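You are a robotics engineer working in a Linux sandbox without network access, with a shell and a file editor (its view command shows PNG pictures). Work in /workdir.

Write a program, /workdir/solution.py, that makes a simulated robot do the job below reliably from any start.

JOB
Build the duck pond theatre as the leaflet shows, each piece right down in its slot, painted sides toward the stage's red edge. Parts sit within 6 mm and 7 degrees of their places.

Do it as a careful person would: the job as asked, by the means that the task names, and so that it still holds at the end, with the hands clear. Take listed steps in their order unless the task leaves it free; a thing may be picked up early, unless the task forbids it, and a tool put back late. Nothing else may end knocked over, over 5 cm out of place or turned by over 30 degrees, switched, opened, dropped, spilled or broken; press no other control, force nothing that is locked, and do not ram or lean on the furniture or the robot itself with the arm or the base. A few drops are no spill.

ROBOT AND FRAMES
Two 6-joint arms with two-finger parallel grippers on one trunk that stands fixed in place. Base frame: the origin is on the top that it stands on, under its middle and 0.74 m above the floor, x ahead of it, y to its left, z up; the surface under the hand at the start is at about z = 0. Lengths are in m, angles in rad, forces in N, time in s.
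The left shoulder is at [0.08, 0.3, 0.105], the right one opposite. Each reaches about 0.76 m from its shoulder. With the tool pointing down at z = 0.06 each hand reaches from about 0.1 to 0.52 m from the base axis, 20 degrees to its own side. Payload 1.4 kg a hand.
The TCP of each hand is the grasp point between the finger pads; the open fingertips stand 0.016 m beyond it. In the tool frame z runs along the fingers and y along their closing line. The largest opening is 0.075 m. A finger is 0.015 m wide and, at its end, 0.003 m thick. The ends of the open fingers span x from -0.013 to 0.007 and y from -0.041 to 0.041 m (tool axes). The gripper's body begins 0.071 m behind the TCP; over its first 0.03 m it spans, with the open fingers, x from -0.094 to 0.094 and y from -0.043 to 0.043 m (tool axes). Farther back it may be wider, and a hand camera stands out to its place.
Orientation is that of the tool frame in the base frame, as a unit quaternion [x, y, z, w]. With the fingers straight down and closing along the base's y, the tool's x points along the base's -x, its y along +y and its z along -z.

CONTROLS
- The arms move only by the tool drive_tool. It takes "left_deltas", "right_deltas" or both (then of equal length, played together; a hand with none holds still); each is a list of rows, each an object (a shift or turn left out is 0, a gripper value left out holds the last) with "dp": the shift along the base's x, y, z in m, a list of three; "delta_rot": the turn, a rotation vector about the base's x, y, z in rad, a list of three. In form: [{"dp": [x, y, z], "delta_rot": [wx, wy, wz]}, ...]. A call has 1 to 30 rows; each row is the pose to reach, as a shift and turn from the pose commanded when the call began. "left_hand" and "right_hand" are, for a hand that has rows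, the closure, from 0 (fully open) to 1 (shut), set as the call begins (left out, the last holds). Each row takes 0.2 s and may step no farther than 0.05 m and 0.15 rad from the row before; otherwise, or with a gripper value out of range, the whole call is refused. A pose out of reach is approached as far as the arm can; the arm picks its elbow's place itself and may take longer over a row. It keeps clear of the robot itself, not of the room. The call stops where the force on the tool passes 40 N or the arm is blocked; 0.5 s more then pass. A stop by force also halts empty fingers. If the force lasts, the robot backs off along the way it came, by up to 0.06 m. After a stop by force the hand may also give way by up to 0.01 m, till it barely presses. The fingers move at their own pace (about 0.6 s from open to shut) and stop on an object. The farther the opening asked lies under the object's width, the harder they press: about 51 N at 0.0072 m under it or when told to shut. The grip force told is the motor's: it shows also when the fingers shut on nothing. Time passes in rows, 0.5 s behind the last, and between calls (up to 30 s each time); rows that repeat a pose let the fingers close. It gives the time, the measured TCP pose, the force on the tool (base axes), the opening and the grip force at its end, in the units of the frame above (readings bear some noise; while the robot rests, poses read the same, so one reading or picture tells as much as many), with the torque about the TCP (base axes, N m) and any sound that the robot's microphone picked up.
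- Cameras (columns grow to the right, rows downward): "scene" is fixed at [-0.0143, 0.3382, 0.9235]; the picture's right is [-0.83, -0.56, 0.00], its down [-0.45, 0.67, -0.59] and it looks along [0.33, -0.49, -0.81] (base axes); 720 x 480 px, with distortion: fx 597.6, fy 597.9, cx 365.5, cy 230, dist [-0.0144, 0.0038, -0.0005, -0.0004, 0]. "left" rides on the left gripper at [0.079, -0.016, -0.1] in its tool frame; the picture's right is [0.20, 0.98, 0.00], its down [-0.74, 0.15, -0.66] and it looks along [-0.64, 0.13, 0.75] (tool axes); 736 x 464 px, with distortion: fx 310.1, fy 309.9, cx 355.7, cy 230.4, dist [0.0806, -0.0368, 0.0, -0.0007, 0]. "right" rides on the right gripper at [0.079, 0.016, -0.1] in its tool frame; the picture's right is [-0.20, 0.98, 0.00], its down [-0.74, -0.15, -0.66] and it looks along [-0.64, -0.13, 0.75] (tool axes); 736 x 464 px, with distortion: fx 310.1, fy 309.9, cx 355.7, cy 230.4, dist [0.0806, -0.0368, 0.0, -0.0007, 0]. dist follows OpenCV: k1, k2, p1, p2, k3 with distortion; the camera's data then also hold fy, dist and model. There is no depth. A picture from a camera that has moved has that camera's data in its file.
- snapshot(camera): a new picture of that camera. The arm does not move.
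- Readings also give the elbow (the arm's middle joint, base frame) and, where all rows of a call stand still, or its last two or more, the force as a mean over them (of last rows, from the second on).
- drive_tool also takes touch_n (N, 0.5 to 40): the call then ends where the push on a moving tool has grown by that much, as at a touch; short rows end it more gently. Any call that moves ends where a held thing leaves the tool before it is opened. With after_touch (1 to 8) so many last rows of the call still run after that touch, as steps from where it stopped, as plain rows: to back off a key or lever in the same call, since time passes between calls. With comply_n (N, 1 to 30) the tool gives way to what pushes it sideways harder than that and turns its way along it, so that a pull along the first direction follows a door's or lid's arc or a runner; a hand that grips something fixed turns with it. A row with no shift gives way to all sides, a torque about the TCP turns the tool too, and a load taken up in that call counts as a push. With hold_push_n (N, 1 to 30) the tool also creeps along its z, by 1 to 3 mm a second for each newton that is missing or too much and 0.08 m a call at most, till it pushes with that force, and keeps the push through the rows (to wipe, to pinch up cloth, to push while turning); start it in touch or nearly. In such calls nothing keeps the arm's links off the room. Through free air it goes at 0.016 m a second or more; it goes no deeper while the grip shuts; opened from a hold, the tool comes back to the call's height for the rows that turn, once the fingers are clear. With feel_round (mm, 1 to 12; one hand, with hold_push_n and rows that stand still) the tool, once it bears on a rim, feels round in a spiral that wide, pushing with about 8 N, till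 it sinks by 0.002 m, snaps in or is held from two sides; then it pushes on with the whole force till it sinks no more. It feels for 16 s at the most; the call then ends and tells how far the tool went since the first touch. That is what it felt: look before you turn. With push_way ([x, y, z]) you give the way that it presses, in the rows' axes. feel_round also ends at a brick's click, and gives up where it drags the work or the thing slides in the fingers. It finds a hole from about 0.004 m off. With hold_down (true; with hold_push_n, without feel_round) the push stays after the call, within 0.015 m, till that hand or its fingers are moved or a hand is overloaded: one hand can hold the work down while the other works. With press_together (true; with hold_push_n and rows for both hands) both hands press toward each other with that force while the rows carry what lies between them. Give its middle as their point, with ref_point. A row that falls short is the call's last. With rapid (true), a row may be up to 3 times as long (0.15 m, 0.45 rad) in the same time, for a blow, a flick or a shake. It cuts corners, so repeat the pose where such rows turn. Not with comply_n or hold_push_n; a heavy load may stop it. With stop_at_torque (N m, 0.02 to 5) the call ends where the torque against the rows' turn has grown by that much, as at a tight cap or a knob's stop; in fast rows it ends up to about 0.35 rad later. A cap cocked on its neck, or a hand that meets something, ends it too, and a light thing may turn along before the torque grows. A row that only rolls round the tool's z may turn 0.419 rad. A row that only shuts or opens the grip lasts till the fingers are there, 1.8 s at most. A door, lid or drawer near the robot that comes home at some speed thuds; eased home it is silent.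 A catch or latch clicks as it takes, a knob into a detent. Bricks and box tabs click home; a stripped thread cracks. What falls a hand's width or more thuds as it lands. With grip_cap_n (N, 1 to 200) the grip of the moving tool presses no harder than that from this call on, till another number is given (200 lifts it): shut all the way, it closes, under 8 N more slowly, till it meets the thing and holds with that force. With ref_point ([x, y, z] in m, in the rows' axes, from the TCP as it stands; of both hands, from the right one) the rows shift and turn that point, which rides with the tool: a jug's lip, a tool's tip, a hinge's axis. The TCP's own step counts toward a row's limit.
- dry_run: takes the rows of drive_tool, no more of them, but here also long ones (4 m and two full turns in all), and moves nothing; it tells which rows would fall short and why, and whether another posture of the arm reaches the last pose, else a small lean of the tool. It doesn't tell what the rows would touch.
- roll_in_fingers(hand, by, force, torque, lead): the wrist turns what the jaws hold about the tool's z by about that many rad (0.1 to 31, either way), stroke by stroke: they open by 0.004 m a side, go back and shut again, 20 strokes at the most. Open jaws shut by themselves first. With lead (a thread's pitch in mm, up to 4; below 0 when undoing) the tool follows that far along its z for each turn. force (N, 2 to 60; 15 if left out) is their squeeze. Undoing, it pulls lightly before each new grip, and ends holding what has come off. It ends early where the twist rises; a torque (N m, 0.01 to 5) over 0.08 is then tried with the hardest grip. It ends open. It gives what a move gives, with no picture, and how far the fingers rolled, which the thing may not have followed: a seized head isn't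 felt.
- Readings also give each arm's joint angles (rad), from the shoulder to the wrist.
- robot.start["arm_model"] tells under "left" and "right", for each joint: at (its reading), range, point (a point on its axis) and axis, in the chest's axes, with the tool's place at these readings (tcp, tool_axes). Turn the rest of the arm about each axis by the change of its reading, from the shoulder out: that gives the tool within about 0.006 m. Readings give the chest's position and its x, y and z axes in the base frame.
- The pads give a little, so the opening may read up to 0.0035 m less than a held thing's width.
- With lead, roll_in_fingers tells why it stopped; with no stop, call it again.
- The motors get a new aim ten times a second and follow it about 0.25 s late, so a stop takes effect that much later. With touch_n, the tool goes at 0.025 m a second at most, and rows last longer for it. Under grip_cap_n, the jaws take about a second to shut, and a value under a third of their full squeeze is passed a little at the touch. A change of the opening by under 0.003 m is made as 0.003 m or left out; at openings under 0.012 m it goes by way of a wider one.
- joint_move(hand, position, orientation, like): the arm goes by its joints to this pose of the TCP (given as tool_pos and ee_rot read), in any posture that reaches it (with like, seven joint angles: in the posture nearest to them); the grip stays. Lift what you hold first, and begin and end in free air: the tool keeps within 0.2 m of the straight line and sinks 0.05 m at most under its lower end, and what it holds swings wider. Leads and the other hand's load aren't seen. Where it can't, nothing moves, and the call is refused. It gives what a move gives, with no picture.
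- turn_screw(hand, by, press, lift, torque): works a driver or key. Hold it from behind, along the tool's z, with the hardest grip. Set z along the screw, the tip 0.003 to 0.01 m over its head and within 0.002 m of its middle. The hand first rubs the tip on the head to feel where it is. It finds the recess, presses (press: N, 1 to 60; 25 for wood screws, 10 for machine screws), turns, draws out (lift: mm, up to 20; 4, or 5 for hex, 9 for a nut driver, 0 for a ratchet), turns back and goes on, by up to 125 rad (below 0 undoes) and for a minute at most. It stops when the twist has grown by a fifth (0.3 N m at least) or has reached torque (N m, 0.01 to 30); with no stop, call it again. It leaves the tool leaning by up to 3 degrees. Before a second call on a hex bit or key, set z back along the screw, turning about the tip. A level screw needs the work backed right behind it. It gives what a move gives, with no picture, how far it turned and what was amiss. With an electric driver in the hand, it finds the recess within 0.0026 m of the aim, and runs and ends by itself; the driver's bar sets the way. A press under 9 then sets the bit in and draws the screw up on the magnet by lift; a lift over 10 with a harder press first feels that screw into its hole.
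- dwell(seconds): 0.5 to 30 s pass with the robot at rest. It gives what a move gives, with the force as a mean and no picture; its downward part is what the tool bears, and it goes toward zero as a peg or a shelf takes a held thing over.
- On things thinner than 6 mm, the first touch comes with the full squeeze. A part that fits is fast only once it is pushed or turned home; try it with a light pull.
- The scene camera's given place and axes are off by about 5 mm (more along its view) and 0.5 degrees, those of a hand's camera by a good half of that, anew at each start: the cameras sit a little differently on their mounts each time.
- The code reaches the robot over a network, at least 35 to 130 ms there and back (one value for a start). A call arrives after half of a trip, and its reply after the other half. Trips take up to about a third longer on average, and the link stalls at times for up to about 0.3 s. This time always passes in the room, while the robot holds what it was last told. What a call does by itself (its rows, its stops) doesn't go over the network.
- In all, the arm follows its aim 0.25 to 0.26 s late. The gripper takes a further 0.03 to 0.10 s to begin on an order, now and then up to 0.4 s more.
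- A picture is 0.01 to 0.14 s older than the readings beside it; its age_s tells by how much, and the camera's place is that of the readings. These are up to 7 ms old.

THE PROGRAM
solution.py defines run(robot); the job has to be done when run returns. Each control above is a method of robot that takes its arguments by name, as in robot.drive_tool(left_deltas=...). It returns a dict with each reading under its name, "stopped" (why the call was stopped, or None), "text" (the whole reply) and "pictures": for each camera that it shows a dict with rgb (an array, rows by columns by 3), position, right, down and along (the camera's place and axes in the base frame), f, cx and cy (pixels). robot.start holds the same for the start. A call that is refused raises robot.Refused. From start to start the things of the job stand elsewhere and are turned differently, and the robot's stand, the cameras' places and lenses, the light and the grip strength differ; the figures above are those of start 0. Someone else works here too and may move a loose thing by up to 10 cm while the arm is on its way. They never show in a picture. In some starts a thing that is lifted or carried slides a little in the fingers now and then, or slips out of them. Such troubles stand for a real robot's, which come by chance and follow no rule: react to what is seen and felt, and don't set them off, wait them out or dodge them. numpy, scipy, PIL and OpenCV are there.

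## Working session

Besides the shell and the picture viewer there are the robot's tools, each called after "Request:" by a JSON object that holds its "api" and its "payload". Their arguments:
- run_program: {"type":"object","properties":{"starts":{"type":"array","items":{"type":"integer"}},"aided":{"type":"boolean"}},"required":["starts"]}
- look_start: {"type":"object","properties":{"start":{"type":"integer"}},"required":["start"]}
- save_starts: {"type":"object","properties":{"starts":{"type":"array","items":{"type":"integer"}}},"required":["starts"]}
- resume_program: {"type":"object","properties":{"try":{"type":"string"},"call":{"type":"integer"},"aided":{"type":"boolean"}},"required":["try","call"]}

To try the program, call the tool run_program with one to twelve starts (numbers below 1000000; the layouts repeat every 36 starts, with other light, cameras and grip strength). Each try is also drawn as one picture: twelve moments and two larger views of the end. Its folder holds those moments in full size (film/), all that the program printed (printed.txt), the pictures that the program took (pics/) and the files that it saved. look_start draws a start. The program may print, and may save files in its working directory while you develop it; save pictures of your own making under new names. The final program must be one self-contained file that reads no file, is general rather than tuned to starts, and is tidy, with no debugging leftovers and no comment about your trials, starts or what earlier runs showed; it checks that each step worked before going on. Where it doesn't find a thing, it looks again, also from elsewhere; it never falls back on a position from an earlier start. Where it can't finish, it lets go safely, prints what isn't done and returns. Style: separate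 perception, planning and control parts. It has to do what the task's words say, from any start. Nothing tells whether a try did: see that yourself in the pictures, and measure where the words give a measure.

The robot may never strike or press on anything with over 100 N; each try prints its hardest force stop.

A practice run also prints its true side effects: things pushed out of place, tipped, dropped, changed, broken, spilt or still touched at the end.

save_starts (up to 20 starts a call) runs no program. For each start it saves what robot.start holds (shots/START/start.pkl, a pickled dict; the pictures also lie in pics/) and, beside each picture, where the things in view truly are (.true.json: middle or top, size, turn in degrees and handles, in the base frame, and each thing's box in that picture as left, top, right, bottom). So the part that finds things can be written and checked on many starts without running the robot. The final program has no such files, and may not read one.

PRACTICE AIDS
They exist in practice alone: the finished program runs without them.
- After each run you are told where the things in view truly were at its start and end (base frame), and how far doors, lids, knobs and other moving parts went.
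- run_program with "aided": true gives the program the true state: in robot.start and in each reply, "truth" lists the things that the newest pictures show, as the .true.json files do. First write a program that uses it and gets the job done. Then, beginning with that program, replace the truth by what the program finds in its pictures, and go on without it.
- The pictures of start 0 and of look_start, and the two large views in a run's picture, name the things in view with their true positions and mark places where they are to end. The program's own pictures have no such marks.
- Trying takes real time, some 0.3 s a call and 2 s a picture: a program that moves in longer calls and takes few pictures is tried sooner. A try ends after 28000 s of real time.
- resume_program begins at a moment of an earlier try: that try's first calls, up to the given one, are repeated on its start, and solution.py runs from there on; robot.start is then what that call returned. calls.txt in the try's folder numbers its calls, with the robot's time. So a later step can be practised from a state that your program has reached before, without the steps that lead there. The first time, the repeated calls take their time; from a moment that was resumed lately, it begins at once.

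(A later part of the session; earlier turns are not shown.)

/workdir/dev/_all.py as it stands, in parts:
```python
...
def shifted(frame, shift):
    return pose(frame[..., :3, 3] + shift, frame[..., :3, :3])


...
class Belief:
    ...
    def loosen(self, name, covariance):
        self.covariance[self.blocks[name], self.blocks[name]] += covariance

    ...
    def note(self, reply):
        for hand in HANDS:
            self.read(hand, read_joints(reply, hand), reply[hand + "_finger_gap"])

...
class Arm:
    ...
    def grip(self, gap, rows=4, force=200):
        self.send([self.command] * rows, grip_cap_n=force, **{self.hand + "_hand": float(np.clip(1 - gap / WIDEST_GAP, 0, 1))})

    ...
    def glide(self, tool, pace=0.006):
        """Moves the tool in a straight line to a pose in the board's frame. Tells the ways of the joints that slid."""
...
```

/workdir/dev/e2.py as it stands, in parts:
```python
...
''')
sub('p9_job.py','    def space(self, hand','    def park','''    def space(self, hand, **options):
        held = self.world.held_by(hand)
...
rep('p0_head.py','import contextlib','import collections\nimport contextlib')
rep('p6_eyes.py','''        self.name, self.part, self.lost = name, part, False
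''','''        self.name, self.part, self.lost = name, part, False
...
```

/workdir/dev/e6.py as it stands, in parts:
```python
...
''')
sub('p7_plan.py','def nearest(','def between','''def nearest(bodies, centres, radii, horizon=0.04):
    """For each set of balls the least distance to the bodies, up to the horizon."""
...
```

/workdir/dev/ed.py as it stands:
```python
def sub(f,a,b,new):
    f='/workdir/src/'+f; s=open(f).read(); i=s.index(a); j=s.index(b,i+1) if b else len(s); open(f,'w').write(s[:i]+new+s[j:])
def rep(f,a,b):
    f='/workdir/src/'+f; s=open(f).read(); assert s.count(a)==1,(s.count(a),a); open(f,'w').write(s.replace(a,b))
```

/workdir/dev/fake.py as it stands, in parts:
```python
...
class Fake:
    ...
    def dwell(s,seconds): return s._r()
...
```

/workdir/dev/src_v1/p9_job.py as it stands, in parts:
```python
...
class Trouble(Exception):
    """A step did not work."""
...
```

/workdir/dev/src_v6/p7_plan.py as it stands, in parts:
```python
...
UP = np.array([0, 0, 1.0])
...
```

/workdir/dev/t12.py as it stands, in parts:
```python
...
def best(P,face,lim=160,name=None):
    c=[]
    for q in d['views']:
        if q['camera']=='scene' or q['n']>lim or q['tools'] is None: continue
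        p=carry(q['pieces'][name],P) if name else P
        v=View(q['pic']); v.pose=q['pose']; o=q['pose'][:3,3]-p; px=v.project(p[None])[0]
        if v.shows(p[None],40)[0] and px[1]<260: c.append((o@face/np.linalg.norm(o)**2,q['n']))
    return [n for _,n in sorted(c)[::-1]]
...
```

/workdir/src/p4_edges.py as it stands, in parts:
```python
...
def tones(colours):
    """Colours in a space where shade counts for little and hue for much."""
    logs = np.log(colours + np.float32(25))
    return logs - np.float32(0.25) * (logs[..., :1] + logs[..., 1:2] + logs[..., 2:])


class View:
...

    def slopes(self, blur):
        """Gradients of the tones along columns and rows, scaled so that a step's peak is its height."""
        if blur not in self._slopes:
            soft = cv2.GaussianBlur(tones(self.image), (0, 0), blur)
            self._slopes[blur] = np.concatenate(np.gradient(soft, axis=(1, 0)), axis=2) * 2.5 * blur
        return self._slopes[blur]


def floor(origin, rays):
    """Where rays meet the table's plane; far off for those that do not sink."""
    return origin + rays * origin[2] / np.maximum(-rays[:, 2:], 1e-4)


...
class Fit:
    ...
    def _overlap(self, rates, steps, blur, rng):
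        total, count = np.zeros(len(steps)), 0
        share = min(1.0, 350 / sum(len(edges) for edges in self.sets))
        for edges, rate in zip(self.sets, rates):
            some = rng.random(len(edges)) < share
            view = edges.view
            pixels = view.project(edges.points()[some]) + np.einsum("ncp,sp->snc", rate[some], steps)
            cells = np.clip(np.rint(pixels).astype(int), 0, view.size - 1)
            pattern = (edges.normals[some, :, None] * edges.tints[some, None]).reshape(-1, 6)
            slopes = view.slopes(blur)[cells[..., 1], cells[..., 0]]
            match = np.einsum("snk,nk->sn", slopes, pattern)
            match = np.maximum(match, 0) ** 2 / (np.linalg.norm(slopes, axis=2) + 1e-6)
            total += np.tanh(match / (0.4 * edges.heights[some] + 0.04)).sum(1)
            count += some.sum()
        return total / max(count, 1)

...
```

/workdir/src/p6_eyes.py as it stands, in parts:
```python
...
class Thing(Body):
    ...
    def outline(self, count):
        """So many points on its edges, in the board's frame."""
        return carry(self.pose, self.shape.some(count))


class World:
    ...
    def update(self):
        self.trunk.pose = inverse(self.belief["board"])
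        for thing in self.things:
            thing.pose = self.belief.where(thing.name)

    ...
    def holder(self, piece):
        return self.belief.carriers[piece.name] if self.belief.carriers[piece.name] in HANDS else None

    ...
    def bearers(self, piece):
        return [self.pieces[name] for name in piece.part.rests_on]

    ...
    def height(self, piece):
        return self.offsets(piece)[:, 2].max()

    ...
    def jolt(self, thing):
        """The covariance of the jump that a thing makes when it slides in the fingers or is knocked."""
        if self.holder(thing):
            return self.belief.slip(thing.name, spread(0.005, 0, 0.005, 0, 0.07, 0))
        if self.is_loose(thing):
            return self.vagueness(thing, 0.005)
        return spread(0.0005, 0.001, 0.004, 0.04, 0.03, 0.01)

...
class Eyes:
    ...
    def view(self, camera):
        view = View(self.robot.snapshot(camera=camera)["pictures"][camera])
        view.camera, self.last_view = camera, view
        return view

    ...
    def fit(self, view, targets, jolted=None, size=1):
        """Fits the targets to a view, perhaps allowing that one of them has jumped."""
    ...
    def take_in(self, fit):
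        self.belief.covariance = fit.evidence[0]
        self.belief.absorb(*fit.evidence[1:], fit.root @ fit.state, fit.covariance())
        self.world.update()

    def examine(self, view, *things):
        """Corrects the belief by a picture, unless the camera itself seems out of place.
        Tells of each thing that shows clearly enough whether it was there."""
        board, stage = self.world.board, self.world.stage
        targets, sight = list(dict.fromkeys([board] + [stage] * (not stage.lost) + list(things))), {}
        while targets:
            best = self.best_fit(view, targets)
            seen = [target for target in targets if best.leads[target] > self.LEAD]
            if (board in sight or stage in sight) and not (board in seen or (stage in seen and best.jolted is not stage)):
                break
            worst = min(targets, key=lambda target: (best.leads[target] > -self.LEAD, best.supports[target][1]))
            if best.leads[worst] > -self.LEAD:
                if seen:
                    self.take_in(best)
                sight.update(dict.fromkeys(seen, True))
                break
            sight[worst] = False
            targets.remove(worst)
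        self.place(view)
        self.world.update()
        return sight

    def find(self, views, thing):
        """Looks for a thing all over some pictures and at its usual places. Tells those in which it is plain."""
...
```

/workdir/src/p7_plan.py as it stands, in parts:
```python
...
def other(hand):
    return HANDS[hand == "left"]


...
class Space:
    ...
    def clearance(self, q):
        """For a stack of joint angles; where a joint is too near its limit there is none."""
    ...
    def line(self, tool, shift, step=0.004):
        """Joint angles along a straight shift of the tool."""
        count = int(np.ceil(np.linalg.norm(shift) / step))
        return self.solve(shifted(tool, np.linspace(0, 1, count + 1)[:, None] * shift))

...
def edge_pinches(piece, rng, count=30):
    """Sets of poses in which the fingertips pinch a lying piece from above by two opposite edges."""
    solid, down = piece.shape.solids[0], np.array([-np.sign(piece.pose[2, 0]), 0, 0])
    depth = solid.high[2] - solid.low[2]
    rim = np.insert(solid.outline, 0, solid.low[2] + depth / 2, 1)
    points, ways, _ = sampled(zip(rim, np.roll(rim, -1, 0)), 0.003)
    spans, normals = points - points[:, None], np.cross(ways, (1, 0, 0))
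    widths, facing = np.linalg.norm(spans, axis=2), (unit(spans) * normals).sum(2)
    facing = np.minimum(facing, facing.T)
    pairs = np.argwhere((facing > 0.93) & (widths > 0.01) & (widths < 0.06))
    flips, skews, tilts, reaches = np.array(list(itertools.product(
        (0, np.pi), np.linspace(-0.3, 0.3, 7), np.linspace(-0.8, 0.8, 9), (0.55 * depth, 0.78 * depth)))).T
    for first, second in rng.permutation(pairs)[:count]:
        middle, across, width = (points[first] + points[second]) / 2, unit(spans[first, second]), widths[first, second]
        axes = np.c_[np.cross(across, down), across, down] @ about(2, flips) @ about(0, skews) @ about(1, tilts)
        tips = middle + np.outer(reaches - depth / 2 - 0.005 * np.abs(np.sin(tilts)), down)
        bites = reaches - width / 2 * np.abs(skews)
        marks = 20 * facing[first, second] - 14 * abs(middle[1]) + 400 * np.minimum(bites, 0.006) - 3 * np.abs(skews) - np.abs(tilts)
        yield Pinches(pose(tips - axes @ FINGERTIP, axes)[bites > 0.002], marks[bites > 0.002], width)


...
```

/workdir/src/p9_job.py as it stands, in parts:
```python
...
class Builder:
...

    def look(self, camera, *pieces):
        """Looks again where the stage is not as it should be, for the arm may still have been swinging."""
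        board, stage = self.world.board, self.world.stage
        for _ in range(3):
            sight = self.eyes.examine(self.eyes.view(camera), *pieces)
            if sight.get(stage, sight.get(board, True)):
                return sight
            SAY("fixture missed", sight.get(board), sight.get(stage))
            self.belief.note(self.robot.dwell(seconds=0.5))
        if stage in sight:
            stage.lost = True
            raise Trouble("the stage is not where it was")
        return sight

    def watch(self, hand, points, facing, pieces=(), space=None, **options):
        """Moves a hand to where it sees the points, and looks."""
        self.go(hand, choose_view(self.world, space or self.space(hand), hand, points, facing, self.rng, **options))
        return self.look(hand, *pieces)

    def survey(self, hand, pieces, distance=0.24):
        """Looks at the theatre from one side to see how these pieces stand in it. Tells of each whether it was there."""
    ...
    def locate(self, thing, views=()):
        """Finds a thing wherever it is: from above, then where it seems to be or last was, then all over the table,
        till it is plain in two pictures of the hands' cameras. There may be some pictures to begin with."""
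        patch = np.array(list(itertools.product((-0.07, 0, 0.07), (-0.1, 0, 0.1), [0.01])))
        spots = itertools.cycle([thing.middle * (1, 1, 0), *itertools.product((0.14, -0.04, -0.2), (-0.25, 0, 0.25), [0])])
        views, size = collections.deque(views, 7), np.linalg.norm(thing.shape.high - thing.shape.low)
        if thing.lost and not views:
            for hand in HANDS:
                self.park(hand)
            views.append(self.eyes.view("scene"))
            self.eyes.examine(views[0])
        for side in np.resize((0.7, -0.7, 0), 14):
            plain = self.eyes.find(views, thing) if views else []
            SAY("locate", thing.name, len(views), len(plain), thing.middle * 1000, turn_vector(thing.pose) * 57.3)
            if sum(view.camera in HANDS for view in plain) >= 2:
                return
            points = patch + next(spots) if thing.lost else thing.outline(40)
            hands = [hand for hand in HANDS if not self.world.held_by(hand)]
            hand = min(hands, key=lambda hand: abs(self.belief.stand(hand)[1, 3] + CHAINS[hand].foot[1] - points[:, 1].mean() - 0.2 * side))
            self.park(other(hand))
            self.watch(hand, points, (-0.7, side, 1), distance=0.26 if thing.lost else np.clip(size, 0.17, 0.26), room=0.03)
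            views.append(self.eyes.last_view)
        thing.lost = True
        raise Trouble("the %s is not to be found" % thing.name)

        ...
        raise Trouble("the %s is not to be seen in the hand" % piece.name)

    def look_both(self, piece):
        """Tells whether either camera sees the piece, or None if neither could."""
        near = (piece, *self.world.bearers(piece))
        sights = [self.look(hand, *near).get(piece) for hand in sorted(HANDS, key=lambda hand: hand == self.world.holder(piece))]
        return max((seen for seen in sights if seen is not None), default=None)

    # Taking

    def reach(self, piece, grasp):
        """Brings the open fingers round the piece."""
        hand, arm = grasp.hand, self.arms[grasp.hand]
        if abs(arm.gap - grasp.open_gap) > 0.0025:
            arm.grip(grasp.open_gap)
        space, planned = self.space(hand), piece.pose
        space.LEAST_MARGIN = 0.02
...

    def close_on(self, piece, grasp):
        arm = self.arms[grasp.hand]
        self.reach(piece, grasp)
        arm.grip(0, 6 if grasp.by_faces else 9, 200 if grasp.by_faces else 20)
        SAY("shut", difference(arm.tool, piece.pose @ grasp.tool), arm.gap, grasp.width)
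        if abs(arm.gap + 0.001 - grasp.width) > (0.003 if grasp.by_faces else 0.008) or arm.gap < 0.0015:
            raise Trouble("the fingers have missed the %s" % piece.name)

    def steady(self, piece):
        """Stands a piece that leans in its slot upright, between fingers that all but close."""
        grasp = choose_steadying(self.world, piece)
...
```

View /workdir/pics/s.png

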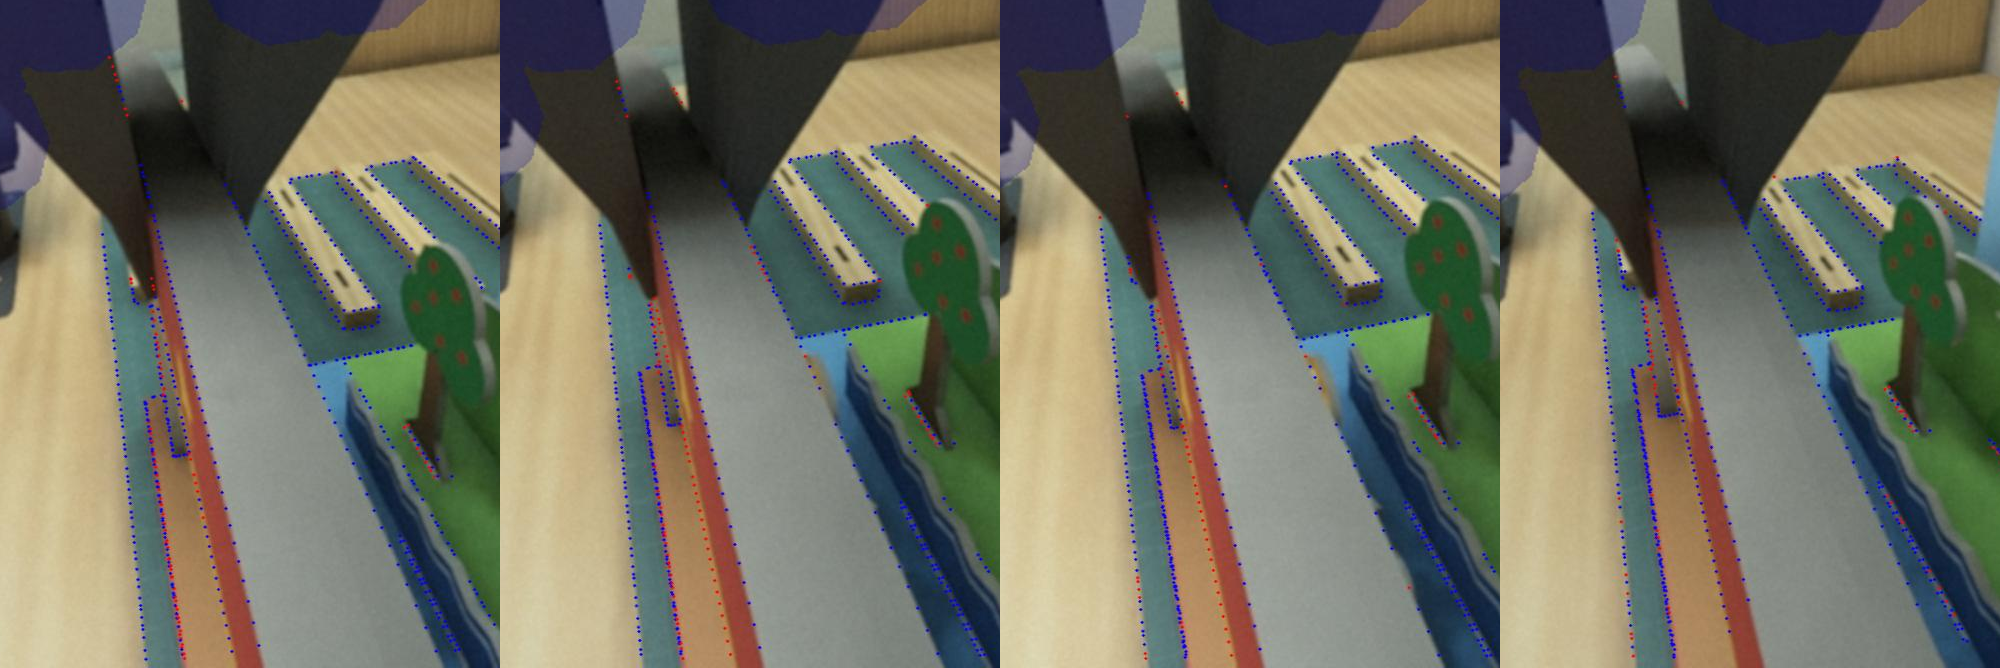

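```bash
cd /workdir; cat > /tmp/e.py <<'E'
import sys; sys.path.insert(0,'dev')
from ed import *
sub('p4_edges.py','    def slopes(self, blur):','def floor(','''    def slopes(self, blur, pixels):
        """Gradients of the tones along columns and rows, scaled so that a step's peak is its height."""
        stride = max(1, int(blur / 2))
        if blur not in self._slopes:
            gradients = np.gradient(cv2.GaussianBlur(tones(self.image), (0, 0), blur), axis=(1, 0))
            self._slopes[blur] = np.float16(np.concatenate(gradients, axis=2)[::stride, ::stride] * 2.5 * blur)
        cells = np.clip(np.rint(pixels / stride).astype(int), 0, (self.size - 1) // stride)
        return np.float32(self._slopes[blur][cells[..., 1], cells[..., 0]])


''')
rep('p4_edges.py',"""            cells = np.clip(np.rint(pixels).astype(int), 0, view.size - 1)
""","")
rep('p4_edges.py',"view.slopes(blur)[cells[..., 1], cells[..., 0]]","view.slopes(blur, pixels)")
rep('p6_eyes.py',"""            worst = min(targets, key=lambda target: (best.leads[target] > -self.LEAD, best.supports[target][1]))
            if best.leads[worst] > -self.LEAD:
                if seen:
                    self.take_in(best)
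                sight.update(dict.fromkeys(seen, True))
                break
""","""            missed = [target for target in targets if best.leads[target] < -self.LEAD * (8 if target is stage else 1)]
            if not missed:
                if seen:
                    self.take_in(best)
                sight.update(dict.fromkeys(seen, True))
                break
            worst = min(missed, key=lambda target: best.supports[target][1])
""")
rep('p6_eyes.py',"""        self.belief.covariance = fit.evidence[0]
""","""        self.belief.covariance, fit.views[0].jolted = fit.evidence[0], fit.jolted
""")
rep('p6_eyes.py',"view.camera, self.last_view = camera, view","view.camera, view.jolted, self.last_view = camera, None, view")
sub('p9_job.py','    def look(self, camera','    def watch(self','''    def look(self, camera, *pieces):
        """Looks again where the stage is not as it should be, for the arm may still have been swinging.
        A hand sees what it holds edge on, so the other one is asked when that seems to have slid."""
        board, stage = self.world.board, self.world.stage
        for _ in range(3):
            view = self.eyes.view(camera)
            sight = self.eyes.examine(view, *pieces)
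            if view.jolted and self.world.holder(view.jolted) == camera:
                self.belief.loosen(view.jolted.name, self.world.jolt(view.jolted))
                self.look(other(camera), *pieces)
            if sight.get(stage, sight.get(board, True)):
                return sight
            SAY("fixture missed", sight.get(board), sight.get(stage))
            self.belief.note(self.robot.dwell(seconds=0.5))
        if stage in sight:
            stage.lost = True
            raise Trouble("the stage is not where it was")
        return sight

''')
sub('p9_job.py','    def look_both(self','    # Taking','''    def look_both(self, piece):
        """Tells whether the piece is where it is thought to be, or None if neither camera can tell.
        The camera of a hand that holds it has the worse view."""
        near = (piece, *self.world.bearers(piece))
        sights = [self.look(hand, *near).get(piece) for hand in sorted(HANDS, key=lambda hand: hand == self.world.holder(piece))]
        return next((seen for seen in sights if seen is not None), None)

''')
rep('p9_job.py',"""            plain = self.eyes.find(views, thing) if views else []
""","""            before, plain = thing.outline(40), self.eyes.find(views, thing) if views else []
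""")
rep('p9_job.py',"if sum(view.camera in HANDS for view in plain) >= 2:","if sum(view.camera in HANDS for view in plain) >= 2 and np.abs(thing.outline(40) - before).max() < 0.004:")
rep('p9_job.py',"till it is plain in two pictures of the hands' cameras. There may be some pictures to begin with.","till it is plain in two pictures of the hands' cameras and the last one has changed nothing.")
sub('p9_job.py','    def close_on(self','        SAY("shut"','''    def close_on(self, piece, grasp):
        """Fingers that are to take a lying piece by its edges first go down till they touch what it lies on."""
        arm = self.arms[grasp.hand]
        self.reach(piece, grasp)
        if not grasp.by_faces:
            space = self.space(grasp.hand, without=[piece])
            touching = space.clearance(space.line(arm.tool, -0.015 * UP, MM)) < 0
            arm.glide(shifted(arm.tool, -(touching.argmax() + 1.5) * MM * UP), 0.002)
        arm.grip(0, 6 if grasp.by_faces else 9, 200 if grasp.by_faces else 20)
''')
rep('p7_plan.py',"(0.55 * depth, 0.78 * depth)","np.array([0.2, 0.5, 0.75]) * depth")
E
python3 /tmp/e.py; cat dev/t65.py; python3 - <<'E'
import re,glob,collections
# verdicts False in logs: target dropped within the same picture
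for f in sorted(glob.glob('/workdir/runs/020_*/full.txt')):
    P=collections.OrderedDict(); cur=''
    for l in open(f):
        if l.startswith('=='): cur=l.split(']')[1].split('t=')[0]
        m=re.match(r'\s+look (\d+) (\w+) (.*?)\[',l)
        if m: P.setdefault((m[1],m[2],cur),[]).append(re.findall(r'(\w[\w ]*?) ?:(\d+)/([\d.]+)',m[3]))
    out=[]
    for k,L in P.items():
        bad={(n.strip(),c,s) for n,c,s in L[0] if int(c)*(float(s)-.55)<-4 and not any(n==x[0] for x in L[-1])}
        if bad and len({len(x) for x in L})<=2: out.append('%s%s(%s)%s'%(k[0],k[1][0],k[2].strip()[:8],sorted(bad)))
    print(f.split('/')[3],' '.join(out).replace("'","")[:700])
E
```

```text
from t10 import *
import sys
def place(w,p,mid,yaw,lean):
    R=about(2,yaw)@about(1,lean); f=pose(np.r_[mid,0]*MM-R@((p.shape.low+p.shape.high)/2),R)
    return Ground([w.board,w.stage]).rest(p.shape,f[None])[0]
cases={6:((.327,-.11),(221,37),np.pi,0),10:((.327,-.11),(227,-174),0,None),15:((.277,-.16),(221,-128),-.03,0),16:((.277,-.16),(194,-16),.03,0)}
if __name__=='__main__':
  for n in map(int,sys.argv[1:]):
    print([t for t in truth(n) if 'arch' in t['name']])
    xy,mid,yaw,lean=cases[n]; w=world_at(*xy); w.leaflet.lost=False; w.suppose(w.leaflet,pose((.248,0,0),w.leaflet.rests[0]),.001)
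    for k,p in w.pieces.items():
        if k!='arch': w.belief.reset(k,w.IN_SLOT,p.part.seat,'stage')
    p=w.pieces['arch']
    f=place(w,p,mid,yaw,lean) if lean is not None else pose((.2075,-.174,.0155),about(2,np.pi)@about(1,-np.radians(101)))
    for rep in range(3):
        w.suppose(p,f,.001); print(n,p.middle,p.outline(200)[:,2].min(),chain(w,p),flush=True)
020_start118 85r(sun)[(sun, 79, 0.35)] 105l(sun)[(sky, 202, 0.49)] 106r(sun)[(sky, 191, 0.25)] 117r(sun)[(sun, 67, 0.47)] 553r(right pi)[(right, 86, 0.41)] 556r(right pi)[(right, 91, 0.46)] 558r(right pi)[(right, 89, 0.49)] 564r(right pi)[(right, 90, 0.45)] 630r(arch)[(arch, 93, 0.18)] 641l(arch)[(stage, 41, 0.00)] 643l(arch)[(stage, 29, 0.00)] 645l(arch)[(stage, 25, 0.00)]
020_start154 
020_start42 81r(sun)[(sun, 75, 0.39)] 278l(mother d)[(b, 73, 0.16)] 281l(mother d)[(b, 76, 0.00)] 283l(mother d)[(b, 75, 0.00)] 325l(first du)[(first, 30, 0.41)]
020_start43 420r(right re)[(right, 85, 0.43)]
020_start45 79r(sun)[(sun, 75, 0.48)] 319r(second d)[(secon, 58, 0.39)] 556r(arch)[(right, 12, 0.00)] 558r(arch)[(right, 12, 0.08)] 567l(arch)[(arch, 334, 0.52)] 569l(arch)[(arch, 323, 0.42)] 570l(arch)[(arch, 320, 0.41)] 573r(arch)[(right, 12, 0.17)] 591l(arch)[(arch, 305, 0.49)] 612l(arch)[(arch, 324, 0.48)]
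020_start51 85r(sun)[(sun, 78, 0.40)] 372r(left ree)[(stage, 27, 0.19)] 374r(left ree)[(stage, 27, 0.20)] 376r(left ree)[(stage, 27, 0.15)]
020_start52 72r(sun)[(sun, 76, 0.38)] 162l(apple tr)[(b, 69, 0.31)] 355r(left ree)[(stage, 28, 0.39)] 357r(left ree)[(stage, 28, 0.29)] 393r(right re)[(right, 85, 0.49)]
020_start57 77r(sun)[(sun, 74, 0.31)] 244r(long wav)[(b, 154, 0.50)] 246r(long wav)[(b, 159, 0.52)] 248r(long wav)[(b, 158, 0.50)] 250r(long wav)[(b, 160, 0.48)] 368r(left ree)[(stage, 27, 0.22)] 370r(left ree)[(stage, 27, 0.37)] 372r(left ree)[(stage, 27, 0.19)]
020_start78 85r(sun)[(sun, 64, 0.31)] 522r(right pi)[(right, 92, 0.36)]
020_start82 85r(sun)[(sun, 69, 0.41)]
020_start87 
020_start88 76r(sun)[(sun, 75, 0.45)] 179l(apple tr)[(b, 86, 0.41)] 314l(mother d)[(b, 73, 0.47)] 316l(mother d)[(b, 73, 0.22)] 318l(mother d)[(b, 73, 0.16)] 320l(mother d)[(b, 76, 0.32)] 322l(mother d)[(b, 73, 0.16)] 365l(first du)[(b, 77, 0.32)] 416r(left ree)[(stage, 18, 0.26)] 418r(left ree)[(stage, 19, 0.16)] 420r(left ree)[(stage, 20, 0.25)]
```

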